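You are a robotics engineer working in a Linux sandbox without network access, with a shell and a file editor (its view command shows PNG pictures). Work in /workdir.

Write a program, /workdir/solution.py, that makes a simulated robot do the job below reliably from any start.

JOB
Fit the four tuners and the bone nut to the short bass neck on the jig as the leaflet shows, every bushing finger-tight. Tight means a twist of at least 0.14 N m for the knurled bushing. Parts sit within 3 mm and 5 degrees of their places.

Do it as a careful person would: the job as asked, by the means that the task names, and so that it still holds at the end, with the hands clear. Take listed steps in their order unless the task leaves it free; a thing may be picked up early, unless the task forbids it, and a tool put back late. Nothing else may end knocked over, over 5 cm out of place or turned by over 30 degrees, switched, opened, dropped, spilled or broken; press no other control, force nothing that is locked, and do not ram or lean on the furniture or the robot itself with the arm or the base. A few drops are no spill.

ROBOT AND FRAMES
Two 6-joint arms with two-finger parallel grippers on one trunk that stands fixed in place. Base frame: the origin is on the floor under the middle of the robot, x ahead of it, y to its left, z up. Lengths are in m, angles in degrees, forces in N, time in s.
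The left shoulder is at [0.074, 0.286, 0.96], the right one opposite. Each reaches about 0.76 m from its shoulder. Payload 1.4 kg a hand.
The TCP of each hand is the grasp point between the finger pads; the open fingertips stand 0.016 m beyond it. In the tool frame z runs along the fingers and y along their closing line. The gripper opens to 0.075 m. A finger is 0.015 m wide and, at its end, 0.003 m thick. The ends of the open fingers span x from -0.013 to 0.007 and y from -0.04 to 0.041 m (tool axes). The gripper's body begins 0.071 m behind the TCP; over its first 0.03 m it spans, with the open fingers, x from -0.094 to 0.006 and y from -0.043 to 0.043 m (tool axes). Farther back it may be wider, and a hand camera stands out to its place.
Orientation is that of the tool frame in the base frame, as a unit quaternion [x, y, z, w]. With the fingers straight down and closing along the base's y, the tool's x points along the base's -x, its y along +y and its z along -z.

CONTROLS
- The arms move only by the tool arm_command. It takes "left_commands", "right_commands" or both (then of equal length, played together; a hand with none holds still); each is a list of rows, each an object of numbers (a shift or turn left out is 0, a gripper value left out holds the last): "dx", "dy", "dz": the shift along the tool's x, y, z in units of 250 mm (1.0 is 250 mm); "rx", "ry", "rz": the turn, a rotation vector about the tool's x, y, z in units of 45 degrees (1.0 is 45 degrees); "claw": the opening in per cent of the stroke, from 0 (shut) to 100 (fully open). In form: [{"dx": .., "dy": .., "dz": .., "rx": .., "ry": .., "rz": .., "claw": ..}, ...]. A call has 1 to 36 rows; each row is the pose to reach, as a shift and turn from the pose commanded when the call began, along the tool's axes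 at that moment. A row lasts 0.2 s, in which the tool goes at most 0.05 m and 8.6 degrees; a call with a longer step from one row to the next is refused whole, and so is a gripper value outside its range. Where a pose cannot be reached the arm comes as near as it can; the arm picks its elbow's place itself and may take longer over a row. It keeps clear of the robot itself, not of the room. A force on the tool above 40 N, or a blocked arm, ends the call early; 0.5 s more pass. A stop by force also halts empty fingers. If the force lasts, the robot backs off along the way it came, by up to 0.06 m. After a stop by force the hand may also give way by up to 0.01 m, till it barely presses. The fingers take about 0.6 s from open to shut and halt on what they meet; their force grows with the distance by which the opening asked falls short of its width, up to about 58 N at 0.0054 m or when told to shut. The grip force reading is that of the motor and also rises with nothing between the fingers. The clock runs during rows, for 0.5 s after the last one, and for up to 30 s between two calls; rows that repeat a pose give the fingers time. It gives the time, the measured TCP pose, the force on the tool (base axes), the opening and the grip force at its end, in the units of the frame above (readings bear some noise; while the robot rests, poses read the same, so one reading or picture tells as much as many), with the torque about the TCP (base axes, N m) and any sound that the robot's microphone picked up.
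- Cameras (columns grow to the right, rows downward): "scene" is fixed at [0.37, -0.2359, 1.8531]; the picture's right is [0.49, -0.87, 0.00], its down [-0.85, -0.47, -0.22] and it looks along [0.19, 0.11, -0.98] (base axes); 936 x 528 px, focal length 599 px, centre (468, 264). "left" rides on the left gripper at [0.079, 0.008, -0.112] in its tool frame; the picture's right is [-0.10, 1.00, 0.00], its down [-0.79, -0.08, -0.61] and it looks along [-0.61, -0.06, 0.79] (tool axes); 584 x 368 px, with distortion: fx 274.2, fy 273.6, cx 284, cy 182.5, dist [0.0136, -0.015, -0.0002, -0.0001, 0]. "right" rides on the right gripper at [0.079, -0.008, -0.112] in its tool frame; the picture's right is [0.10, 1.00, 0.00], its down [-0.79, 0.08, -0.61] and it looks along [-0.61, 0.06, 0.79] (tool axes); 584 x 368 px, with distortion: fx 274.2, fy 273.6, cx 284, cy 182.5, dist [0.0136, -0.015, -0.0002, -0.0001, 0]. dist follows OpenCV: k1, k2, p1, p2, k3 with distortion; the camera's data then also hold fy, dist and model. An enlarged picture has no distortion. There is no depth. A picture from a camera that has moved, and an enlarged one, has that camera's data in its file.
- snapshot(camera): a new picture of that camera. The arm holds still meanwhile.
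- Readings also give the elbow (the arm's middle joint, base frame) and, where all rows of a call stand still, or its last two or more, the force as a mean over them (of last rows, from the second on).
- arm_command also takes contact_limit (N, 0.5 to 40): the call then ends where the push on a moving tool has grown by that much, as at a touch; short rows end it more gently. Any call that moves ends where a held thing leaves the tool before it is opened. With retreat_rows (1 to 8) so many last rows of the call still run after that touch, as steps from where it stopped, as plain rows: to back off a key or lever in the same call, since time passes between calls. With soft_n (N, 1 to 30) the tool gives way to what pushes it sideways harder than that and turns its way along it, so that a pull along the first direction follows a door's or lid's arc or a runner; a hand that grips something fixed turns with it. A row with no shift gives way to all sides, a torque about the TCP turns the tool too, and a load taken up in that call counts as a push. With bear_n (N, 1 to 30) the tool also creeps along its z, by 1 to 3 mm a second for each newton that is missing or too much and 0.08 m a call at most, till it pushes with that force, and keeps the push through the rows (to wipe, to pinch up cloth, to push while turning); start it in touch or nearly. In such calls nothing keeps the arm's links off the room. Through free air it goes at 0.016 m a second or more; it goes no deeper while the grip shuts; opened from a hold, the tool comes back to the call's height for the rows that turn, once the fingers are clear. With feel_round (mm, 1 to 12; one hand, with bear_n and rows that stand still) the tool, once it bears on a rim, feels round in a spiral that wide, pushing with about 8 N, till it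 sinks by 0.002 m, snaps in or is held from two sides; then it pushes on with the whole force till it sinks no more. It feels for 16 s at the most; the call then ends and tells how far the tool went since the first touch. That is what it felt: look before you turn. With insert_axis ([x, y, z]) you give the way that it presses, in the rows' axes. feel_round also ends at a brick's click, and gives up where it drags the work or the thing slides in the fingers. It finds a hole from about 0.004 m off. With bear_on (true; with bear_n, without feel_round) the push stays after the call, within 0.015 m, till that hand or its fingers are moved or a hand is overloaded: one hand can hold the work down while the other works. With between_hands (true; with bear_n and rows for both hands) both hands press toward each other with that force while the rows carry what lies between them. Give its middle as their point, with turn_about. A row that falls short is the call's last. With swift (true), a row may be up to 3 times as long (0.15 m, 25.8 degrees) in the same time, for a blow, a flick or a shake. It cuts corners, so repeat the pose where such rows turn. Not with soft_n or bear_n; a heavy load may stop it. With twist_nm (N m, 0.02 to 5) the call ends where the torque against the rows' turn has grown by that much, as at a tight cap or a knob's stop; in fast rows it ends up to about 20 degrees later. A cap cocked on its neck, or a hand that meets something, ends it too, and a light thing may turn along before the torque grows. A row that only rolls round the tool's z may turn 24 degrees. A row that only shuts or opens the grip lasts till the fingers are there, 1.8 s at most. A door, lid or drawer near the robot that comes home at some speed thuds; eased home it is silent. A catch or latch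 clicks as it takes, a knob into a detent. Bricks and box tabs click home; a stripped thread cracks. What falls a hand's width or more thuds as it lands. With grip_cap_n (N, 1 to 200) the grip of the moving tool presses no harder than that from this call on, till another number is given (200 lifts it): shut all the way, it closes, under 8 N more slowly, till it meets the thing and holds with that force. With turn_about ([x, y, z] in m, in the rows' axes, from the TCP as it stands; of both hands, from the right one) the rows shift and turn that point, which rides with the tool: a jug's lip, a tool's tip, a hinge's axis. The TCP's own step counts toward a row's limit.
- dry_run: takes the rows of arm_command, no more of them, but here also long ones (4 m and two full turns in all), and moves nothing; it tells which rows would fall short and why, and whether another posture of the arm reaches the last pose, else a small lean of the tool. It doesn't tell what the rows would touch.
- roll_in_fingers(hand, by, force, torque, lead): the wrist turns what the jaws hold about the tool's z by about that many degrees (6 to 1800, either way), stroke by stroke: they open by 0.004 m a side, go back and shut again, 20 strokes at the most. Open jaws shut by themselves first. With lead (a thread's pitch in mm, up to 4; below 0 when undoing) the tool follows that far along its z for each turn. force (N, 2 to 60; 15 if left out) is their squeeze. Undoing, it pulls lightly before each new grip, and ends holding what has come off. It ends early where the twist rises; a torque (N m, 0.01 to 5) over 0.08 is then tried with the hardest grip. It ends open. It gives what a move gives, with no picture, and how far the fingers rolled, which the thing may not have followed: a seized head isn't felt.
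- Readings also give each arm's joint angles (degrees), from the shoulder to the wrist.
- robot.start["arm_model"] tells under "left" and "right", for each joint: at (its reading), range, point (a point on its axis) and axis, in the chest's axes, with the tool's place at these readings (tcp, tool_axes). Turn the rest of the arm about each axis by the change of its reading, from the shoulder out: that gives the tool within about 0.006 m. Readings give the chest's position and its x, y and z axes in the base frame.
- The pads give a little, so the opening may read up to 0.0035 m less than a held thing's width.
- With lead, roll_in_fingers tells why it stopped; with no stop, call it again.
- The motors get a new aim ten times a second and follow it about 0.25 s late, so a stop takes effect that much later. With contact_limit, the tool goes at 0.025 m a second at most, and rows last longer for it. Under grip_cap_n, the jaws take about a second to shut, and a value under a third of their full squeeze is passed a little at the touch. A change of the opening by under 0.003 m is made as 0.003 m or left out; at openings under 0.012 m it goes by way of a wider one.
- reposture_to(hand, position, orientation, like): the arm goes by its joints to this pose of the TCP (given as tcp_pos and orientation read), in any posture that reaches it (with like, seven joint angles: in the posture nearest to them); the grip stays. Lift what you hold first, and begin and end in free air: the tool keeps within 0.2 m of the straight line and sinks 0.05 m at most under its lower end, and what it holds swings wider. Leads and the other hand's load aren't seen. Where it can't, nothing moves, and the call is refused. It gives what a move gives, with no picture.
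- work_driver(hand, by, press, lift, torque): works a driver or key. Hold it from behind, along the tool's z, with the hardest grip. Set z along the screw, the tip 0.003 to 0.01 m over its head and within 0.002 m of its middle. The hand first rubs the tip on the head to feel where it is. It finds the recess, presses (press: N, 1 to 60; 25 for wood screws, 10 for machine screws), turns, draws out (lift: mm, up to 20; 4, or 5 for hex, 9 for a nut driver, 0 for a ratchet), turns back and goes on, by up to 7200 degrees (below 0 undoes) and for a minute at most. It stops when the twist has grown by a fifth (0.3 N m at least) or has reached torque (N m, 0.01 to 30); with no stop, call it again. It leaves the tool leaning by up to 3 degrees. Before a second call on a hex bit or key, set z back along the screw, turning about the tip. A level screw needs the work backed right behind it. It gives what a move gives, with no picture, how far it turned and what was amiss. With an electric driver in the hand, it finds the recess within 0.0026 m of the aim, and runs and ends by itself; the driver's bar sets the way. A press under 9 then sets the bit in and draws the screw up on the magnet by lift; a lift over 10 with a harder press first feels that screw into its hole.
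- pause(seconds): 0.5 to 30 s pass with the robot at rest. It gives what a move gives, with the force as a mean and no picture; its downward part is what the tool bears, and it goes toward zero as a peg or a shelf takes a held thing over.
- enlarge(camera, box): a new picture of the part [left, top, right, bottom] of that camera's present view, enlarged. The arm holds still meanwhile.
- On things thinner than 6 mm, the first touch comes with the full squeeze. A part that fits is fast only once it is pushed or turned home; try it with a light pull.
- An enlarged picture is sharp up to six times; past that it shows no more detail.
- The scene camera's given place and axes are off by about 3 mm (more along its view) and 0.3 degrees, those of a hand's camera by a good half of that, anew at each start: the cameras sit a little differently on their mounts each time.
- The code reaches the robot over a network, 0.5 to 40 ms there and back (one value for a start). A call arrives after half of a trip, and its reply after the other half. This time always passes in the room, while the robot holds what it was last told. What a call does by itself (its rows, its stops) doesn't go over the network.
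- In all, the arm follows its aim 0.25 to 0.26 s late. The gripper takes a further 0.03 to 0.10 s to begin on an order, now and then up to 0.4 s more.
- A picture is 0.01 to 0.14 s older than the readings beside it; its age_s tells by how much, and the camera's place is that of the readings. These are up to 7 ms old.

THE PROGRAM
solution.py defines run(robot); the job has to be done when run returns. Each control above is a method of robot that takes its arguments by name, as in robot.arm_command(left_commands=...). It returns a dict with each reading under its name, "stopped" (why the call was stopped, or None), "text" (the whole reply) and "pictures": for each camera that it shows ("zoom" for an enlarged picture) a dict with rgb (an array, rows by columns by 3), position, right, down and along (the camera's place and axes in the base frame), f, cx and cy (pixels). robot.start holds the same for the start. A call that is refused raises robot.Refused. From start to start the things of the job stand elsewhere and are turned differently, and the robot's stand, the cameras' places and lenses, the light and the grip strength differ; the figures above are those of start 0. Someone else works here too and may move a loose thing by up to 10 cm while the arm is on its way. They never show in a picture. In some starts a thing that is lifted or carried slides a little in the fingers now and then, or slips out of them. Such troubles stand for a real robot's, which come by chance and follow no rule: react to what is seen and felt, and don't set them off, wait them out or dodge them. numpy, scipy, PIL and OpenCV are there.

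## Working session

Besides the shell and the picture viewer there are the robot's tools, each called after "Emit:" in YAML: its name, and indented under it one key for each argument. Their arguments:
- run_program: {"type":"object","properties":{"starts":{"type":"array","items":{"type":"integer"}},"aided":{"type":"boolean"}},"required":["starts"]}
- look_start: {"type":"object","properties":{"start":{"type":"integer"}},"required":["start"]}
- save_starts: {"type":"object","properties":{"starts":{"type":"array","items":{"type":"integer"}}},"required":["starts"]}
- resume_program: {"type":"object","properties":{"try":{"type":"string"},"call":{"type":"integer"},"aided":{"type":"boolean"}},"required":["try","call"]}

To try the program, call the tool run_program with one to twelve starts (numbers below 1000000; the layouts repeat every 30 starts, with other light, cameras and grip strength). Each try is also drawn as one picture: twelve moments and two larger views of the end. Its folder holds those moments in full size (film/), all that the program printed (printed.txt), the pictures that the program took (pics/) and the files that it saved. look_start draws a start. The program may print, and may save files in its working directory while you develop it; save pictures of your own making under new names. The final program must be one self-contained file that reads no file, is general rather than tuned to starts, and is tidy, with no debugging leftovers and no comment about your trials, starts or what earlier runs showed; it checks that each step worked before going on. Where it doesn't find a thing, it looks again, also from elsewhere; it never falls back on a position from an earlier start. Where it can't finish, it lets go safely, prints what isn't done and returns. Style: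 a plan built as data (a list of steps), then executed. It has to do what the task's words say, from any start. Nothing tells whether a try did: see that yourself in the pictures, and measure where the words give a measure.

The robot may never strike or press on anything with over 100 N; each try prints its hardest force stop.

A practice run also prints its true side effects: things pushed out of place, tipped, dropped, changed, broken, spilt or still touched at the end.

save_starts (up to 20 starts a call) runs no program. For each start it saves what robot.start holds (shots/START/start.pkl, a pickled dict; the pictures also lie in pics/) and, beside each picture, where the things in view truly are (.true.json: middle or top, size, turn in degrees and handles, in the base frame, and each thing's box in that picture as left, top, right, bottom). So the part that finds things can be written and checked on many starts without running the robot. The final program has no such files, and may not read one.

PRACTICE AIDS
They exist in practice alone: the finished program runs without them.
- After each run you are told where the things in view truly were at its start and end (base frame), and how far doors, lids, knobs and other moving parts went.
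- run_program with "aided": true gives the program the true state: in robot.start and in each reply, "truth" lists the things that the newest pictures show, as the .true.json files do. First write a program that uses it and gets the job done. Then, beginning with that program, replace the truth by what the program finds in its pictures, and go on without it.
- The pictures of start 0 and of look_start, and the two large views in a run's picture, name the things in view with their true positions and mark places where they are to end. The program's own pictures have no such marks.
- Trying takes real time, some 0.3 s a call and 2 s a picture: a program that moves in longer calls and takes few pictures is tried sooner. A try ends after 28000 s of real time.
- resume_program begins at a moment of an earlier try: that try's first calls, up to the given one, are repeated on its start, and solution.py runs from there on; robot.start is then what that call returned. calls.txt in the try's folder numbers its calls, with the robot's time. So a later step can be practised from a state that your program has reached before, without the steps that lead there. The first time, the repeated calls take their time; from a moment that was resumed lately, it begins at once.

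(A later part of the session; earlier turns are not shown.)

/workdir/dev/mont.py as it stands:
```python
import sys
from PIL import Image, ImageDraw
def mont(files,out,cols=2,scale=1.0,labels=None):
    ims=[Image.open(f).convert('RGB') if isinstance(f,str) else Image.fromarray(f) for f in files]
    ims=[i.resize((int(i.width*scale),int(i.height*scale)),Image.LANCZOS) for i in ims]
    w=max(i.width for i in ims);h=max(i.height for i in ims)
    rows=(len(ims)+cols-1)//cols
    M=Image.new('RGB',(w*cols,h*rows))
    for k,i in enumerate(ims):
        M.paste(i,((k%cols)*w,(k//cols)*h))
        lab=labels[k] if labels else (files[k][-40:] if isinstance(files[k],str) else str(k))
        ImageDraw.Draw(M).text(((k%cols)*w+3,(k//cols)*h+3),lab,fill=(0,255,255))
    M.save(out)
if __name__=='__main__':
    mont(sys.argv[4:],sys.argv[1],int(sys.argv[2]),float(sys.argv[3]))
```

```bash
cd /workdir; cat src/60_moves.py
```

```text
# ---------------------------------------------------------------- taking and placing

HOVER = 0.006
FACE, TIPS, THREADS = CORK_TOP + HEAD_FACE, BOARD + POST_TOP, BOARD + THREAD_TOP

# For each kind: where the first one goes on the jig, and how far off it may be seen there (mm).
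SEATS = {
    "tuner": ((0, 0, BOARD), (3, 3, 3)),
    "neck": ((0, 0, CORK_TOP), (3, 3, 3)),
    "washer": ((0, 0, FACE), (3, 3, 6)),
    "bushing": ((0, 0, THREADS - 2.5), (3, 3, 6)),
    "nut": ((NECK_AXIS, SLOT, CORK_TOP + SLOT_FLOOR), (1.9, 1.3, 3)),
}

# Where a part is tried, one after the other (mm ahead and aside); the camera tells distance least well.
GROPING = ((-0.2, 0), (-2.2, 0), (1.8, 0), (-4.2, 0), (-1, 0.9), (-1, -0.9), (-6, 0), (3.5, 0))
NUT_GROPING = ((1.2, 0), (1.2, 0.7), (1.2, -0.7), (1.2, 0.3), (1.2, -0.3), (1.2, 1.3), (1.2, -1.3))


def seat(cell, kind, index):
    return cell.jig.pose @ shift(*np.multiply(SEATS[kind][0], MM)) @ shift(y=-PITCH * MM * index)


def locate(cell, arm, part):
    """Corrects a loose part's pose from the hand's camera; a washer on the rest's ridge goes with the rest."""
    ridge = BENCH + RIDGE * MM
    rest = [t for t in cell.loose if t.kind == "rest" or (t.kind == "washer" and abs(t.place[2] - ridge) < 0.3 * MM)]
    sigma = spread(3, 0, 0, 1 if part in rest else 4 * (part.kind in PERIOD))
    return cell.refit(arm, [cell.look(arm)], rest if part in rest else [part], sigma) > 0.3


def shut(arm, hold):
    """Closes the fingers and tells whether they are as far apart as the part is wide."""
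    arm.fingers(max(hold.width - 7, 0) * MM, 6, grip_cap_n=hold.force)
    return -3.5 < arm.width / MM - hold.width < 1.5


def reach(cell, arm, part, grip):
    """Brings the open fingers round a part; where trims do not get there, they come down on it from above."""
    def height():
        return -arm.miss(part.pose @ grip, PAD)[0][2]

    arm.rise(0.004 - height())
    locate(cell, arm, part)
    if arm.settle(part.pose @ grip, spread(1.2, 0.9, 1.5, 1.5), tries=8) < 8:
        return True
    for _ in range(3):
        arm.rise(0.01)
        locate(cell, arm, part)
        arm.settle(part.pose @ grip, spread(1.2, 3, 1.5, 1.5), hover=0.009)
        arm.press(height())
        if height() > 0.0015:
            arm.bear(height() + 0.001)
        if (np.abs(arm.miss(part.pose @ grip, PAD)[0]) < spread(3, 2.5, 3, 3)).all():
            return True
    return False


def take(cell, part, leg):
    """Closes the fingers on a loose part and lifts it."""
    arm, grip = leg.arm, leg.grip
    cell.missed.append(part.pose @ grip)
    cell.travel(arm, arm.lifted(arm.solve(part.pose @ grip), 0.045), width=leg.hold.opening * MM)
    if not locate(cell, arm, part):
        raise Setback(f"the {part.kind} is not where it was")
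    arm.settle(arm.pose(arm.lifted(arm.solve(part.pose @ grip), 0.045)), spread(2.5, 10, 2, 2))
    if not reach(cell, arm, part, grip):
        raise Setback(f"the hand does not get to the {part.kind}")
    if leg.hold.flush:
        arm.press(0.002 - arm.miss(part.pose @ grip, PAD)[0][2])
    if not shut(arm, leg.hold):
        raise Setback(f"the fingers missed the {part.kind}")
    if leg.hold.squares:
        squaring = np.r_[0, 0, 0, np.cross((part.pose @ grip)[:3, 1], arm.pose()[:3, 1])]
        part.pose = motion(squaring, part.place) @ part.pose
    cell.missed.pop()
    cell.loose.remove(part)
    arm.hold(part, MASS.get(part.kind, 0.0))
    arm.rise(0.02)


def inspect(cell, arm, anchors=None):
    """Looks where the hand is, and how the part sits in it."""
    part = arm.held
    if not arm.holding():
        raise Setback(f"the {part.kind} has slipped out of the fingers")
    views, sigma = [cell.look(arm, anchors)], spread(1, 2, 2, 3 * (part.kind == "tuner"))
    if cell.refit(arm, views, [part], sigma) < 0.3:
        cell.refit(arm, views, [part], 3 * sigma, 0.45)


def hand_for(arm, leg, height, ahead=0.0, aside=0.0):
    """The hand's pose that has the held part that high over its goal, and off it ahead of the hand and aside."""
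    across = (leg.goal @ leg.grip)[:3, 1]
    move = np.r_[ahead * np.cross(across, (0, 0, 1)) + aside * across + (0, 0, height), -leg.tilt * DEG * across]
    return motion(move, leg.goal[:3, 3]) @ leg.goal @ inverse(arm.grip)


def over_goal(arm, leg):
    return arm.held.place[2] - leg.goal[2, 3]


def line_up(cell, arm, leg, entry, tolerance, offset):
    """Looks and trims till a press will take the held part through its place's entry, that high over the goal."""
    for wider in (1, 1.2, 1.4, 1.6):
        inspect(cell, arm, list(cell.fitted.values()))
        if not arm.settle(hand_for(arm, leg, entry, *offset), wider * tolerance, arm.grip[:3, 3], HOVER):
            return


def has_sunk(cell, arm, leg, height):
    """Whether the held part is less than that high over its goal, at once or under a slightly harder push."""
    for push in (0, 0.008):
        if push:
            arm.bear(push)
        inspect(cell, arm, list(cell.fitted.values()))
        if over_goal(arm, leg) < height:
            return np.hypot(*(arm.held.place - leg.goal[:3, 3])[:2]) < 0.009
    return False


def insert(cell, arm, leg, entry, depth, tolerance, offsets=GROPING):
    """Carries the held part over its place and presses it in through the entry, by that depth."""
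    cell.travel(arm, arm.lifted(arm.solve(hand_for(arm, leg, entry)), 0.024))
    for offset in np.multiply(offsets, MM):
        line_up(cell, arm, leg, entry, tolerance, offset)
        arm.press(over_goal(arm, leg) - entry + depth, 0.004)
        if has_sunk(cell, arm, leg, entry - 0.55 * depth):
            return
        arm.rise(0.008 + max(entry - over_goal(arm, leg), 0))
    raise Setback(f"the {arm.held.kind} does not go into its place")


def let_go(arm, width):
    """Stops pushing, and bearing a load, and opens the fingers."""
    way, arm.load = DOWN * (not arm.laden), NO_LOAD
    arm.send([arm.aim_for(arm.q, way)], hold=1)
    part, arm.held = arm.held, None
    arm.fingers(width * MM)
    return part


def accept(cell, part, index):
    """Counts a part as fitted if it is in its seat."""
    place = seat(cell, part.kind, index)
    off = gap(part.pose, place)
    if (np.abs(off[:3]) < np.multiply(SEATS[part.kind][1], MM)).all() and np.linalg.norm(off[3:]) < 4 * DEG:
        cell.loose.remove(part)
        part.pose, cell.fitted[part.kind, index] = place, part
    return part not in cell.loose


def check_seat(cell, kind, index):
    """Looks from above whether a part sits in its seat; one that is only close to it stays loose."""
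    for arm in cell.arms:
        cell.park(arm)
    part, anchor = Thing(kind, seat(cell, kind, index)), cell.fitted.get(("neck", 0), cell.jig)
    view, others = cell.close_up(part.place), [t for t in cell.fitted.values() if t is not anchor] + [GROUND]
    fit = Fit([view], [anchor], others + [part], part.place, spread(2, 0, 0, 0.5), (10, 6, 3, 2))
    view.pose = inverse(fit.move) @ view.pose
    moves = grid(part.place, part.pose[:3, :3], (0.012, 0.004, 0, 0, 0, 0), (0.5 * MM,) * 6)
    fit = best_fit([view], [part], others + [anchor], part.place, spread(6, 0, 0, 2), moves, 2.5)
    cell.loose = [t for t in cell.loose if t.kind != kind or np.linalg.norm(t.place - part.place) > 0.02]
    if fit.quality < 0.5:
        return False
    cell.loose.append(part.moved(fit.move))
    return accept(cell, cell.loose[-1], index)


def leave_fitted(cell, leg, index, height):
    """Lets go of the held part and lifts the hand; its camera, or else the scene's, has to show the part seated."""
    part = let_go(leg.arm, leg.hold.release)
    part.pose = seat(cell, part.kind, index)
    cell.loose.append(part)
    leg.arm.rise(height)
    if part.kind != "nut":
        with contextlib.suppress(Setback):
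            views = [cell.look(leg.arm, list(cell.fitted.values()))]
            sigma = spread(1, SEATS[part.kind][1][2] / 3, 1, 2 * (part.kind in PERIOD))
            if cell.refit(leg.arm, views, [part], sigma) > 0.35 and accept(cell, part, index):
                return
    if not check_seat(cell, part.kind, index):
        raise Setback(f"the {part.kind} does not sit in its place")


def withdraw(arm):
    """Draws the open fingers back along themselves, and lifts the hand."""
    arm.line(arm.pose() @ shift(z=-0.02))
    arm.rise(0.03)


def set_down(cell, arm, goal):
    """Puts the held part down, upright, at a free place."""
    cell.travel(arm, arm.lifted(arm.solve(goal @ inverse(arm.grip)), 0.02))
    with contextlib.suppress(Setback):
        inspect(cell, arm)
    arm.settle(goal @ inverse(arm.grip), spread(1.5, 15, 2, 4), arm.grip[:3, 3], 0.015, 5)
    arm.press(arm.held.place[2] - goal[2, 3], 0.002)
    part = let_go(arm, arm.width / MM + 16)
    part.pose = standing(*part.place[:2], heading(part.pose), goal[2, 3] - BENCH)
    cell.loose.append(part)
    withdraw(arm)


def choose(cell, parts, goal):
    """The first of the parts that can be brought toward the goal, and its next carry."""
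    for part in parts:
        leg = Planner(cell, part).leg(goal)
        if leg.cost < np.inf:
            return part, leg
    raise Setback(f"no arm can take the {parts[0].kind} where it has to go")


def fetch(cell, kind, goal):
    """Has an arm take a loose part of that kind, in a grip with which it can be fitted at the goal."""
    parts = cell.loose_parts(kind, goal)
    for _ in range(4):
        part, leg = choose(cell, parts, goal)
        if not cell.take_turn(leg.arm):
            part, leg = choose(cell, parts, goal)
            cell.take_turn(leg.arm)
        take(cell, part, leg)
        if leg.last:
            return leg.arm, leg
        set_down(cell, leg.arm, leg.goal)
        parts = [part]
    raise Setback(f"no grip was found for the {kind}")


def fit_tuner(cell, index):
    arm, leg = fetch(cell, "tuner", seat(cell, "tuner", index))
    insert(cell, arm, leg, (RIM - BOARD) * MM, (RIM - BOARD) * MM, spread(0.75, 3.5, 1.5, 1.2))
    leave_fitted(cell, leg, index, 0.04)
```

```bash
cd /workdir; cat src/65_neck.py src/70_rings.py src/90_plan.py
```

```text
# ---------------------------------------------------------------- the neck

NECK_MIDDLE = np.array([NECK_AXIS - 1, -297.0, 16.0]) * MM
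HEAD_MIDDLE = np.array([0.0, -1.5 * PITCH, HEAD_BACK]) * MM
OVER_TIPS, OVER_THREADS = ((BOARD + top - CORK_TOP - HEAD_BACK) * MM for top in (POST_TOP, THREAD_TOP))


def neck_pinch(y, cant, lean):
    """The hand's pose on the neck, in its frame, and the width between the pads (mm).

    The closing line is canted, so that the far pad bears on the fretboard's edge and the near
    pad under the round back; the hand leans along the neck.
    """
    c, s = np.cos(cant * DEG), np.sin(cant * DEG)
    width = half_width(y) * c + (FRETBOARD - SLOT_FLOOR) * s + np.hypot(half_width(y) * c, 22 * s)
    edge = shift((NECK_AXIS + half_width(y)) * MM, y * MM, FRETBOARD * MM) @ turn("y", -cant)
    depth = 6 + 0.4 * max(0, 20 - cant)
    return edge @ shift(-width / 2 * MM) @ pinch(np.copysign(90, lean), abs(lean), -depth), width


def neck_over(goal, height, roll=0.0, pitch=0.0):
    """The neck with its head that high over its goal, and rolled and pitched about the head."""
    return goal @ shift(*HEAD_MIDDLE) @ shift(z=height) @ turn("y", -roll) @ turn("x", pitch) @ shift(*-HEAD_MIDDLE)


def neck_leg(cell, neck, goal):
    """The best grip for the neck; where the arm falls short, the neck is carried rolled a little."""
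    around, own = cell.relief(0.003, neck), Relief([neck], 0.004)
    best = Leg(np.inf)
    for arm, y, cant, lean in itertools.product(cell.arms, range(-330, -265, 15), range(0, 29, 2), range(-45, 50, 10)):
        grip, width = neck_pinch(y, cant, lean)
        hand, skin = neck.pose @ grip, hand_skin(round(width + 10) * MM)
        cost = ((y - NECK_MIDDLE[1] / MM) / 30) ** 2 + (cant / 22) ** 2 + (lean / 50) ** 2
        if cost > best.cost or cost + strain(arm, hand) >= best.cost:
            continue
        if around.headroom(apply(hand, skin)) < MM or own.headroom(apply(hand, skin[skin[:, 2] < -0.05])) < MM:
            continue
        cost += strain(arm, hand) + strain(arm, shift(z=0.07) @ hand)
        for roll in range(0, 15, 2):
            hands = [neck_over(goal, height, roll) @ grip for height in (OVER_TIPS + 0.01, OVER_THREADS * (roll > 2))]
            total = cost + (roll / 6) ** 2 + sum(strain(arm, hand) for hand in hands) / 2
            if total < best.cost and around.headroom(apply(hands[1], skin)) > MM:
                best = Leg(total, arm, Hold(width - 0.5, width + 12, width + 14, 200), grip, goal, roll)
    if best.cost == np.inf:
        raise Setback("no arm can take the neck to the jig")
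    return best


def take_neck(cell, neck, leg):
    arm, inward = leg.arm, leg.grip[:3, 2] * [1, 0, 1]

    def short_of_grip(distance):
        return neck.pose @ shift(*(-distance * inward / np.linalg.norm(inward))) @ leg.grip

    cell.travel(arm, arm.solve(short_of_grip(0.05)), width=leg.hold.opening * MM)
    if cell.refit(arm, [cell.look(arm)], [neck], spread(1, 0, 0, 0.2)) < 0.3:
        raise Setback("the neck is not where it was")
    arm.line(short_of_grip(0.025))
    arm.settle(short_of_grip(0.025), spread(2, 3, 2, 2))
    arm.line(short_of_grip(0.003))
    cell.look(arm)
    arm.settle(short_of_grip(0), spread(1.5, 1, 1.5, 1.2))
    arm.fingers(0, 6, grip_cap_n=200)
    if abs(arm.width / MM - leg.hold.width + 1) > 4:
        raise Setback("the fingers missed the neck")
    cell.loose.remove(neck)
    arm.hold(neck, MASS["neck"], NECK_MIDDLE)


def inspect_neck(cell, arm, sigma=spread(1, 1.5, 1, 0.4)):
    """Looks how the neck lies in the fingers, and tells how high its head is over its seat."""
    views = [cell.look(arm), cell.close_up(apply(arm.held.pose, HEAD_MIDDLE))]
    if cell.refit(arm, views, [arm.held], sigma) < 0.3:
        raise Setback("the neck is not seen in the fingers")
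    return apply(arm.held.pose, HEAD_MIDDLE)[2] - BENCH - (CORK_TOP + HEAD_BACK) * MM


def thread_neck(cell, arm, leg):
    """Starts the head's holes on the four posts."""
    for _ in range(4):
        for wider in (1, 1.1, 1.2, 1.4, 1.6):
            inspect_neck(cell, arm)
            entry = neck_over(leg.goal, OVER_TIPS, leg.tilt, 1.0) @ inverse(arm.grip)
            if not arm.settle(entry, wider * spread(0.9, 5, 1.5, 0.5), apply(arm.grip, HEAD_MIDDLE), 0.01, 5):
                break
        arm.press(apply(arm.held.pose, HEAD_MIDDLE)[2] - apply(entry @ arm.grip, HEAD_MIDDLE)[2] + 0.013)
        if inspect_neck(cell, arm) < OVER_TIPS - 0.005:
            return
        arm.rise(0.02)
    raise Setback("the neck does not go over the posts")


def leave_neck(cell, arm, leg):
    """Opens the fingers and draws them off the neck the way they came."""
    inward = arm.pose()[:3, 2] * [1, 0, 1]
    neck = let_go(arm, leg.hold.release)
    neck.pose = leg.goal
    cell.loose.append(neck)
    arm.line(shift(*(-0.05 * inward / np.linalg.norm(inward))) @ arm.pose())


def fit_neck(cell, index):
    goal = seat(cell, "neck", index)
    neck = cell.loose_parts("neck", goal)[0]
    leg = neck_leg(cell, neck, goal)
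    if not cell.take_turn(leg.arm):
        leg = neck_leg(cell, neck, goal)
        cell.take_turn(leg.arm)
    arm, lying = leg.arm, neck.pose
    take_neck(cell, neck, leg)
    for height in (0.025, CORK_TOP * MM + OVER_TIPS + 0.02):
        arm.line(shift(z=height) @ lying @ inverse(arm.grip))
        inspect_neck(cell, arm, spread(2, 3, 3, 1))
    arm.line(neck_over(goal, OVER_TIPS + 0.022, leg.tilt, 1.0) @ inverse(arm.grip))
    thread_neck(cell, arm, leg)
    if leg.tilt <= 2:
        arm.rise(-inspect_neck(cell, arm), pace=0.2)
        inspect_neck(cell, arm)
    leave_neck(cell, arm, leg)
    if not check_seat(cell, "neck", index):
        raise Setback("the neck does not sit in its place")
# ---------------------------------------------------------------- washers, bushings and the nut

KNURL, TIGHT = HOLDS["bushing"][0], 0.14


def thread_on(cell, kind, index, lift):
    """Takes a ring, lowers it over a post to that far above its seat and lets it go."""
    goal = shift(z=lift) @ seat(cell, kind, index)
    arm, leg = fetch(cell, kind, goal)
    tips, threads = (BENCH + height * MM - goal[2, 3] for height in (TIPS, THREADS))
    insert(cell, arm, leg, tips, 0.006, spread(0.9, 3.5, 2.5, 4))
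    arm.rise(-over_goal(arm, leg) - 0.002)
    if not has_sunk(cell, arm, leg, threads + 0.004):
        raise Setback(f"the {kind} does not go down its post")
    leave_fitted(cell, leg, index, 0.03)


def fit_washer(cell, index):
    thread_on(cell, "washer", index, 0.005)


def fit_bushing(cell, index):
    thread_on(cell, "bushing", index, 0)


def sweep(cell, arm, bushing, home):
    """The lean and the headings of the widest clockwise swing round a bushing; it has to begin at ease."""
    costs = np.roll(Planner(cell, bushing).costs(arm, home, KNURL, KNURL.release), len(YAWS) // 2, 0)
    swings = [(0, 0, 0, 0)]
    for (lean, *_), column in zip(KNURL.grips, costs.T):
        for free, run in itertools.groupby(zip(YAWS[::-1] - 180, column[::-1]), lambda entry: entry[1] < 3.5):
            run = np.array(list(itertools.dropwhile(lambda entry: entry[1] > 2.7, run)))
            if free and len(run):
                swings.append((len(run) - run[:, 1].mean(), lean, run[0, 0], run[-1, 0]))
    return max(swings)


class Spanner:
    """Turns a bushing stroke by stroke, with the leaning hand swinging round the post."""

    SHORT = 5

    def __init__(self, cell, index):
        self.cell, self.bushing, self.trim = cell, cell.fitted["bushing", index], np.zeros(3)
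        self.home = seat(cell, "washer", index) @ shift(z=WASHER_THICK * MM)
        swings = {arm: sweep(cell, arm, self.bushing, self.home) for arm in cell.arms}
        self.arm = max(swings, key=swings.get)
        _, lean, first, last = swings[self.arm]
        self.angle = first - last
        if self.angle < 30:
            raise Setback("no arm has room to turn the bushing")
        self.grips = [pinch(yaw, lean, KNURL.corners[0]) for yaw in np.linspace(first, last, int(self.angle / 7.2) + 2)]

    @property
    def height(self):
        """How high the bushing stands over the washer."""
        return self.bushing.place[2] - self.home[2, 3]

    def look(self):
        anchors = [thing for thing in self.cell.fitted.values() if thing is not self.bushing]
        view = self.cell.look(self.arm, anchors)
        others = anchors + hand_parts(self.arm.pose(), self.arm.width) + [GROUND]
        guesses = [Thing("bushing", shift(z=z) @ self.home) for z in np.arange(0, 0.0075, MM)]
        fits = {guess: Fit([view], [guess], others, guess.place, spread(0.6, 2, 0.3, 0), (3, 1.5)) for guess in guesses}
        best = max(fits, key=lambda guess: fits[guess].quality)
        if fits[best].quality > 0.35:
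            self.bushing.pose = shift(z=best.moved(fits[best].move).place[2] - self.home[2, 3]) @ self.home

    def swing(self, grips, trim=(0, 0, 0), **options):
        self.arm.follow([self.arm.solve(shift(*trim) @ self.bushing.pose @ grip) for grip in grips], **options)

    def straddle(self):
        """Lowers the open fingers round the bushing, in the middle of the swing."""
        arm, grip = self.arm, self.grips[len(self.grips) // 2]
        self.cell.take_turn(arm)
        self.cell.travel(arm, arm.lifted(arm.solve(self.bushing.pose @ grip), 0.028), width=KNURL.release * MM)
        self.look()
        arm.settle(shift(z=0.028) @ self.bushing.pose @ grip, spread(2.5, 10, 2, 3))
        arm.rise(apply(self.bushing.pose @ grip, PAD)[2] + 0.002 - apply(arm.pose(), PAD)[2])

    def lift_off(self):
        self.arm.fingers(KNURL.release * MM)
        self.arm.rise(0.028)
        self.arm.find_aim()

    def swing_back(self):
        """Opens and goes back to the first grip; each miss there trims the swings that follow."""
        turns = [np.linalg.norm(gap(self.bushing.pose @ grip, self.arm.pose())[3:]) for grip in self.grips]
        grips = self.grips[max(np.argmin(turns) - 1, 0)::-1]
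        for _ in range(5):
            self.swing(grips, self.trim, width=KNURL.release * MM, wait=2)
            self.look()
            miss = self.arm.miss(self.bushing.pose @ self.grips[0], PAD)[0][:3]
            near = np.abs(miss).max() < 0.003
            self.trim = np.clip(self.trim + (0.4 if near else 0.8) * miss, -0.01, 0.01)
            if near:
                return
            grips = self.grips[1:3] + self.grips[3::-1]
        raise Setback("the fingers do not get round the bushing")

    def stroke(self, force, length=None):
        """Swings clockwise with that grip; tells the twist felt at the end, or None if the fingers came off."""
        if self.arm.adrift:
            self.lift_off()
            self.straddle()
        self.swing_back()
        width = (KNURL.width - 7 if force else KNURL.release) * MM
        try:
            self.swing(self.grips[1:length], width=width, wait=3, grip_cap_n=force or KNURL.force)
        except Halt:
            return None
        if force and self.arm.width < (KNURL.width - 3.5) * MM:
            return None
        return self.arm.moment[2] + np.cross(self.arm.pose()[:3, 3] - self.bushing.place, self.arm.force)[2]

    def is_tight(self, idle):
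        """Short strokes with the hardest grip, till the bushing has twice borne the twist or runs freely."""
        twists = []
        while len(twists) < 8:
            twist = self.stroke(200, self.SHORT)
            twists.append(0.6 * TIGHT if twist is None else twist - idle)
            if sum(twist > 1.2 * TIGHT for twist in twists) == 2 or max(twists) < 0.5 * TIGHT:
                break
        return sum(twist > 1.2 * TIGHT for twist in twists) == 2


def tighten(cell, index):
    """Runs a bushing down with long, light strokes and makes it tight with short, hard ones."""
    spanner = Spanner(cell, index)
    spanner.straddle()
    idle, tight = spanner.stroke(0, spanner.SHORT) or 0.0, False
    for _ in range(6 + int(3000 / spanner.angle)):
        free = spanner.stroke(KNURL.force) is not None
        spanner.bushing.pose = shift(z=-min(spanner.angle / 360 * MM, max(spanner.height, 0))) @ spanner.bushing.pose
        tight = (spanner.height < 0.3 * MM or not free) and spanner.is_tight(idle)
        if tight:
            break
    spanner.lift_off()
    spanner.look()
    if not tight or spanner.height > 1.2 * MM:
        raise Setback("the bushing is not tight on its washer")


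def fit_nut(cell, index):
    depth, tolerance = (FRETBOARD - SLOT_FLOOR) * MM, np.array([1.0 * MM, 0.4 * MM, 3.5 * MM, 2 * DEG, 2 * DEG, DEG])
    arm, leg = fetch(cell, "nut", seat(cell, "nut", index))
    insert(cell, arm, leg, depth, depth, tolerance, NUT_GROPING)
    leave_fitted(cell, leg, index, 0.02)
# ---------------------------------------------------------------- the plan

Step = collections.namedtuple("Step", "name action index fits")
POSTS = range(4)
PLAN = ([Step(f"tuner {i + 1} in its pocket", fit_tuner, i, "tuner") for i in POSTS]
        + [Step("the neck over the posts", fit_neck, 0, "neck")]
        + [Step(f"washer {i + 1} on its post", fit_washer, i, "washer") for i in POSTS]
        + [step for i in POSTS for step in (Step(f"bushing {i + 1} on its post", fit_bushing, i, "bushing"),
                                            Step(f"bushing {i + 1} tight", tighten, i, None))]
        + [Step("the nut in its slot", fit_nut, 0, "nut")])
TRIES = 6


def stand_down(cell, arm):
    """Frees a hand after a setback: what it still holds goes back where it came from."""
    if arm.aim is not None and arm.holding():
        set_down(cell, arm, arm.taken_from)
    elif arm.aim is not None and np.abs(arm.q - FOLDED).max() > 5:
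        let_go(arm, min(arm.width / MM + 12, STROKE / MM))
        withdraw(arm)
    if arm.aim is not None:
        arm.find_aim()
    cell.park(arm)


def take_stock(cell, step):
    """Frees the hands and looks for everything anew, first in the seat that the step is to fill."""
    for arm in cell.arms:
        stand_down(cell, arm)
    cell.loose = []
    if cell.fitted and step.fits:
        check_seat(cell, step.fits, step.index)
    cell.survey()


def carry_out(cell, step):
    """Does a step, and tries again after a setback."""
    for attempt in range(TRIES):
        try:
            if attempt or not cell.fitted:
                take_stock(cell, step)
            if (step.fits, step.index) not in cell.fitted:
                step.action(cell, step.index)
            return True
        except (Setback, cell.robot.Refused) as trouble:
            print(f"{step.name}: {trouble}")
    return False


def run(robot):
    cell = Cell(robot)
    left = list(itertools.dropwhile(lambda step: carry_out(cell, step), PLAN))
    for arm in cell.arms:
        with contextlib.suppress(Setback, robot.Refused):
            stand_down(cell, arm)
    print("Not done: " + "; ".join(step.name for step in left) if left else "The job is done.")
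```

```bash
cd /workdir; cat dev/dbg.py; cat dev/lib.py; cat dev/e14.py; cat dev/e11.py; ls runs 2>/dev/null | tail; ls
```

```text
import pickle, time, copy, os, traceback
np.set_printoptions(linewidth=200, suppress=True, precision=1)
LOG = []
class Spy:
    def __init__(s, robot):
        s.r, s.n, s.t, s.truth, s.start, s.Refused, s.last = robot, 0, 0.0, None, robot.start, robot.Refused, robot.start
    def __getattr__(s, name):
        def call(**k):
            s.n += 1
            r = getattr(s.r, name)(**k)
            if "time_s" in r: s.t = r["time_s"]; s.last = r
            if r.get("truth"): s.truth = r["truth"]
            t = r.get("text", "")
            if r.get("stopped") or "sound" in t.lower() or "heard" in t.lower():
                P("  !", r.get("stopped"), [l for l in t.split("\n") if "sound" in l.lower() or "heard" in l.lower()])
            return r
        return call
SPY = None
def P(*a):
    print("[%d %.0fs]" % (SPY.n, SPY.t), *a, flush=True, file=OUT)
OUT = None
def six(g): return np.r_[g[:3] / MM, g[3:] / DEG]
def pack(view):
    return dict(jpg=cv2.imencode(".jpg", view.rgb, [1, 95])[1], pose=view.pose.copy(), focal=view.focal, centre=view.centre, bend=view.bend)
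def state(cell):
    ids = {id(t): k for k, t in cell.fitted.items()}
    return dict(loose=[(t.kind, t.pose.copy()) for t in cell.loose], fitted={k: t.pose.copy() for k, t in cell.fitted.items()},
        arms=[dict({k: copy.deepcopy(v) for k, v in a.__dict__.items() if k not in ("robot", "held")}, held=a.held and a.held.kind) for a in cell.arms])
def restore(cell, st):
    cell.loose = [Thing(*t) for t in st["loose"]]
    cell.fitted = {k: Thing(k[0], p) for k, p in st["fitted"].items()}
    for a, d in zip(cell.arms, st["arms"]):
        a.__dict__.update(copy.deepcopy(d)); a.adrift = d.get("adrift", False)
        if a.held: a.held = Thing(a.held, a.pose() @ a.grip)
def note(cell, tag, arm=None, view=None, **k):
    LOG.append(dict(tag=tag, n=SPY.n, t=SPY.t, arm=arm and arm.name, view=view and pack(view), state=state(cell), truth=SPY.truth, **k))
SENDS = []
def dump(): pickle.dump(LOG, open("log.pkl", "wb")); pickle.dump(SENDS, open("sends.pkl", "wb"))
_send = Arm.send
def send(self, aims, width=None, hold=2, pace=1.0, **k):
    import sys
    d = dict(n=SPY.n + 1, side=self.side, q0=self.q.copy(), r0=self.reading.copy(), aim0=self.aim.copy(), aims=np.array(aims), load=self.load, held=self.held and self.held.kind, by=[sys._getframe(i).f_code.co_name for i in (1, 2, 3)], bias=self.bias.copy(), pace=pace, hold=hold)
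    try: _send(self, aims, width, hold, pace, **k)
    except Halt:
        P("  HALT", SPY.last["text"].replace("\n", " | ")[:int(os.environ.get("HL", 260))]); raise
    SENDS.append(dict(d, q1=self.q.copy(), r1=self.reading.copy(), t=SPY.t, width=self.width, force=SPY.last[self.name + "_ft_force"], moment=SPY.last[self.name + "_moment"]))
Arm.send = send
def resume(robot, table):
    """table: [(run, call)]; picks the entry whose joint readings match the start."""
    cell = begin(robot)
    if os.getcwd().startswith("/tmp/mock"): return None
    import glob
    best = None
    for run, n in table:
        L = pickle.load(open(glob.glob("/workdir/runs/%s*/log.pkl" % run)[0], "rb")); e = [e for e in L if e["n"] == n][-1]
        d = max(np.abs(d["reading"] - a.reading).max() for d, a in zip(e["state"]["arms"], cell.arms)) + abs(e["t"] - robot.start["time_s"])
        if best is None or d < best[0]: best = d, run, n, e
    d, run, n, e = best
    restore(cell, e.get("after", e["state"])); SPY.n = n
    for a in cell.arms: a.read(robot.start)
    cell.scene = View(robot.snapshot(camera="scene")["pictures"]["scene"]); SPY.n += 1
    P("resumed", run, n, "off %.2f" % d); return cell
_look, _refit, _close_up, _settle, _learn = Cell.look, Cell.refit, Cell.close_up, Arm.settle, Arm.learn
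_Fit = Fit.__init__
LASTFIT = []
def fit_init(self, *a, **k):
    _Fit(self, *a, **k); LASTFIT[:] = [self]
Fit.__init__ = fit_init
def look(self, arm, *a, **k):
    before, t0, hv = arm.pose() , time.process_time(), self.hand_view
    seen = []
    self.hand_view = lambda arm: seen.append(hv(arm)) or seen[0]
    try:
        view = _look(self, arm, *a, **k)
    finally:
        del self.hand_view
        f = LASTFIT[0]
        P("look", arm.name[0], six(gap(arm.pose(), before)), "q %.2f n %d cpu %.1f" % (f.quality, f.count, time.process_time() - t0), "el %.0f/%.0f c %.0f" % (arm.reading[2], arm.q[2], (arm.errors[TOOL_SHIFT] - arm.offset_slope @ arm.errors[:6])[0] / MM))
        note(self, "look", arm, seen[0])
    return view
def refit(self, arm, views, things, *a, **k):
    thing = things[0]; before = thing.pose
    q = _refit(self, arm, views, things, *a, **k)
    P(" refit", thing.kind, six(gap(thing.pose, before)), "q %.2f n %d" % (q, LASTFIT[0].count), "at", (apply(inverse(self.jig.pose), thing.place)) / MM)
    if LOG and LOG[-1]["n"] == SPY.n: LOG[-1]["after"] = state(self)
    return q
def close_up(self, place):
    view = _close_up(self, place); note(self, "zoom", None, view); return view
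def settle(self, target, tolerance, point=PAD, hover=None, tries=TRIMS):
    m = self.miss(target, point, hover)[0]
    n = _settle(self, target, tolerance, point, hover, tries)
    P(" settle", six(m), *(("->", six(self.miss(target, point, hover)[0]), n, "steps", "FAILED" * (n == tries)) if n else ()))
    return n
Cell.look, Cell.refit, Cell.close_up, Arm.settle = look, refit, close_up, settle
def begin(robot):
    global SPY, OUT
    SPY = Spy(robot); OUT = None if os.getcwd().startswith("/tmp/mock") else open("log.txt", "w")
    return Cell(SPY)
_leg, _fingers, _press = Planner.leg, Arm.fingers, Arm.press
def leg(self, goal):
    t0 = time.process_time(); l = _leg(self, goal)
    if l.cost == np.inf: P("LEG none", self.part.kind, self.part.place, slant(self.part.pose)); return l
    def d(T): return "%.0f,%.0f y%.0f l%.0f" % (T[0, 3] / MM, T[1, 3] / MM, np.arctan2(-T[0, 1], T[1, 1]) / DEG, 180 - slant(T))
    P("LEG", self.part.kind, l.arm.name, d(self.part.pose @ l.grip), "->", d(l.goal @ l.grip), "w", l.hold.width, "tilt", l.tilt, "last" if l.last else "stage", "cost %.1f cpu %.1f" % (l.cost, time.process_time() - t0))
    return l
def fingers(self, width, *a, **k):
    self.mock_width = MOCKW[0]
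    _fingers(self, width, *a, **k); P(" fingers %.1f -> %.1f  %.0f N" % (width / MM, self.width / MM, SPY.last[self.name + "_grip_force"]))
def press(arm, *a, **k):
    b = arm.pose(); _press(arm, *a, **k); P(" press", six(gap(arm.pose(), b)), "of %.1f" % (a[0] / MM), "F", SPY.last[arm.name + "_ft_force"], "part", arm.held and (arm.held.place - [0, 0, BENCH]) / MM)
MOCKW = [0]
_take = take
def take(cell, part, leg):
    MOCKW[0] = leg.hold.width * MM
    return _take(cell, part, leg)
Planner.leg, Arm.fingers, Arm.press = leg, fingers, press

_neck_leg = neck_leg
def neck_leg(cell, neck, goal):
    t0 = time.process_time(); l = _neck_leg(cell, neck, goal); g = l.grip; MOCKW[0] = l.hold.width * MM
    P("LEG neck", l.arm.name, "y %.0f cant %.0f lean %.0f roll %d width %.1f cost %.1f cpu %.1f" % (apply(g, PAD)[1] / MM, np.arctan2(g[0, 2], -g[2, 2]) / DEG, np.arcsin(g[1, 2]) / DEG, l.tilt, l.hold.width, l.cost, time.process_time() - t0))
    return l
_inspect_neck = inspect_neck
def inspect_neck(cell, arm, *a):
    h = _inspect_neck(cell, arm, *a)
    seat = cell.jig.pose @ shift(z=CORK_TOP * MM) @ shift(*HEAD_MIDDLE)
    P("  head", six(gap(arm.held.pose @ shift(*HEAD_MIDDLE), seat)), "w %.1f" % (arm.width / MM), "F", SPY.last[arm.name + "_ft_force"], "lag", arm.aim - arm.reading)
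    return h

_stroke, _straddle, _back = Spanner.stroke, Spanner.straddle, Spanner.swing_back
def straddle(self):
    MOCKW[0] = self.arm.mock_width = 0.02
    g = self.grips
    P("SWEEP", self.arm.name, "lean %.0f yaw %.0f..%.0f" % (180 - slant(g[0]), *[np.arctan2(-T[0, 1], T[1, 1]) / DEG for T in (g[0], g[-1])]))
    _straddle(self)
def swing_back(self):
    n = SPY.n; _back(self); self.m0 = six(self.arm.miss(self.bushing.pose @ self.grips[0], PAD)[0])[:3], (SPY.n - n) // 2
def stroke(self, force, length=None):
    arm = self.arm
    r = _stroke(self, force, length)
    P("STROKE f%d" % force, "short" if length else "long", "w %.1f" % (arm.width / MM), "start", *self.m0, "trim", self.trim / MM, "end", six(arm.miss(self.bushing.pose @ self.grips[:length][-1], PAD)[0])[:3], "h %.1f" % (self.height / MM), "twist", r and "%.2f" % r)
    if os.getcwd().startswith("/tmp/mock") and force == 200 and self.height < 1e-4: return 0.3
    return r
Spanner.stroke, Spanner.straddle, Spanner.swing_back = stroke, straddle, swing_back
_carry_out, _survey, _run = carry_out, Cell.survey, run
def print(*a, flush=False, file=None):
    import builtins
    if file is None and OUT is not None: P("PRINT", *a)
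    builtins.print(*a, flush=flush, file=file)
def carry_out(cell, step):
    P("STEP", step.name); note(cell, "step", step=step.name)
    r = _carry_out(cell, step); dump(); return r
def survey(self):
    try: _survey(self)
    finally: P("SURVEY", collections.Counter(t.kind for t in self.loose).most_common())
Cell.survey = survey
_panorama = Cell.panorama
def panorama(self):
    v = _panorama(self); note(self, "panorama", None, v); return v
Cell.panorama = panorama
_cs, _acc = check_seat, accept
def check_seat(cell, kind, index):
    r = _cs(cell, kind, index); P("ABOVE", kind, r, "q %.2f n %d" % (LASTFIT[0].quality, LASTFIT[0].count)); return r
def accept(cell, part, index):
    g = six(gap(part.pose, seat(cell, part.kind, index))); r = _acc(cell, part, index); P(" accept", part.kind, g, r); return r
def run_from(cell, first=0, last=None, skip=()):
    try:
        left = list(itertools.dropwhile(lambda step: carry_out(cell, step), [s for s in PLAN[first:last] if s.action not in skip]))
        for arm in cell.arms:
            with contextlib.suppress(Setback, SPY.Refused): stand_down(cell, arm)
        P("LEFT", [s.name for s in left]); note(cell, "end")
    except Exception:
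        traceback.print_exc()
    dump()
def run(robot):
    run_from(begin(robot))
import glob,pickle,json,time,sys
for _f in sorted(glob.glob('/workdir/src/*.py')): exec(compile(open(_f).read(),_f,'exec'))
from PIL import Image
from mont import mont
np.set_printoptions(linewidth=200,suppress=True,precision=2)
def truth(s): return json.load(open(f'/workdir/shots/{s}/pics/000_scene.true.json'))['things']
def overlay(view,things,others=(),k=1,crop=None,flip=False,spacing=4):
    im=view.rgb.clip(0,255).astype(np.uint8)
    im=cv2.resize(im,None,fx=k,fy=k,interpolation=cv2.INTER_CUBIC)
    e=Edges(view,list(things),list(others),spacing)
    if len(e.points):
        f,c=e.offsets(np.eye(4),2)
        for p,ff,cc in zip(view.project(e.points),f,c):
            col=(0,255,0) if cc>0.3 and abs(ff)<1 else (255,0,0) if cc>0.3 else (0,80,255)
            x,y=int(p[0]*k),int(p[1]*k); im[max(y-(k>1),0):y+1,max(x-(k>1),0):x+1]=col
    if crop is not None: im=im[crop[1]*k:crop[3]*k,crop[0]*k:crop[2]*k]
    return np.ascontiguousarray(im[::-1,::-1] if flip else im)
def flat(view,z,x0,x1,y0,y1,res):
    X,Y=np.meshgrid(np.arange(x1,x0,-res),np.arange(y1,y0,-res),indexing='ij')
    return view.colours(view.project(np.stack([X,Y,np.full_like(X,z)],-1)),0.3).astype(np.uint8)
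def from_truth(T):
    out=[]
    for t in T:
        c=t['centre'];n=t['name'];y=t['yaw']
        if n=='short bass neck': out.append(Thing('neck',standing(c[0],c[1],y+90)@shift(0.0175,0.2645)))
        if n=='bass tuner': out.append(Thing('tuner',standing(c[0],c[1],y+90)@shift(-0.0205)))
        if n=='washer': out.append(Thing('washer',standing(c[0],c[1],0,0.015)))
        if n=='knurled bushing': out.append(Thing('bushing',standing(c[0],c[1])))
        if n=='bone nut': out.append(Thing('nut',standing(c[0],c[1],y+90)))
    w=[t for t in out if t.kind=='washer']
    out.append(Thing('rest',standing(*w[0].place[:2],np.degrees(np.arctan2(*(w[0].place-w[-1].place)[[1,0]]))-90)))
    return out
BENCHT=Thing('bench',standing(0.6,0))
def unpack(d):
    v=View.__new__(View);v.rgb=cv2.imdecode(d['jpg'],1);v.size=np.array(v.rgb.shape[1::-1]);v.focal,v.centre,v.bend,v.pose,v.blurred=d['focal'],d['centre'],d['bend'],d['pose'].copy(),{}
    return v
def cell_of(st):
    c=Cell.__new__(Cell);c.loose=[Thing(*t) for t in st['loose']];c.missed=[];c.fitted={k:Thing(k[0],p) for k,p in st['fitted'].items()};c.arms=[]
    for d in st['arms']:
        a=Arm.__new__(Arm);a.__dict__.update(d);c.arms.append(a)
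        if a.held: a.held=Thing(a.held,a.pose()@a.grip)
    return c
def log(run): return pickle.load(open(sorted(glob.glob(f'/workdir/runs/{run}*/log.pkl'),key=len)[0],'rb'))
def shown(e,k=1,crop=None,bare=False):
    c=cell_of(e.get('after',e['state']));v=unpack(e['view']);T=c.things+[a.held for a in c.arms if a.held]
    for a in c.arms:
        if a.name==e['arm']: v.pose=a.pose()@a.mount
        if a.mount is not None: T+=hand_parts(a.pose(),a.width)
    return overlay(v,[] if bare else T,[GROUND],k,crop,bool(e['arm']))
_co = carry_out
def audit(cell, kinds):
    for kind in kinds:
        for i in range(1 if kind == "nut" else 4):
            loose, fitted = list(cell.loose), dict(cell.fitted)
            there = cell.fitted.pop((kind, i), None) is not None
            P("AUDIT", kind, i, "there" if there else "empty", "OK" if check_seat(cell, kind, i) == there else "WRONG")
            cell.loose, cell.fitted = loose, fitted
def carry_out(cell, step):
    r = _co(cell, step)
    if r and step.index == 3 or r and step.fits == "neck":
        with contextlib.suppress(Setback):
            audit(cell, {"tuner": ["tuner"], "neck": ["washer", "nut"], "washer": ["washer", "bushing"], "bushing": ["bushing"]}[step.fits])
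    return r
def run(robot):
    run_from(begin(robot), skip=(tighten,))
def run(robot):
    run_from(begin(robot), skip=(tighten,))
042_start135
042_start17
042_start18
042_start19
042_start32
042_start44
042_start46
042_start75
042_start76
042_start97
dev
pics
runs
shots
solution.py
src
start0
```

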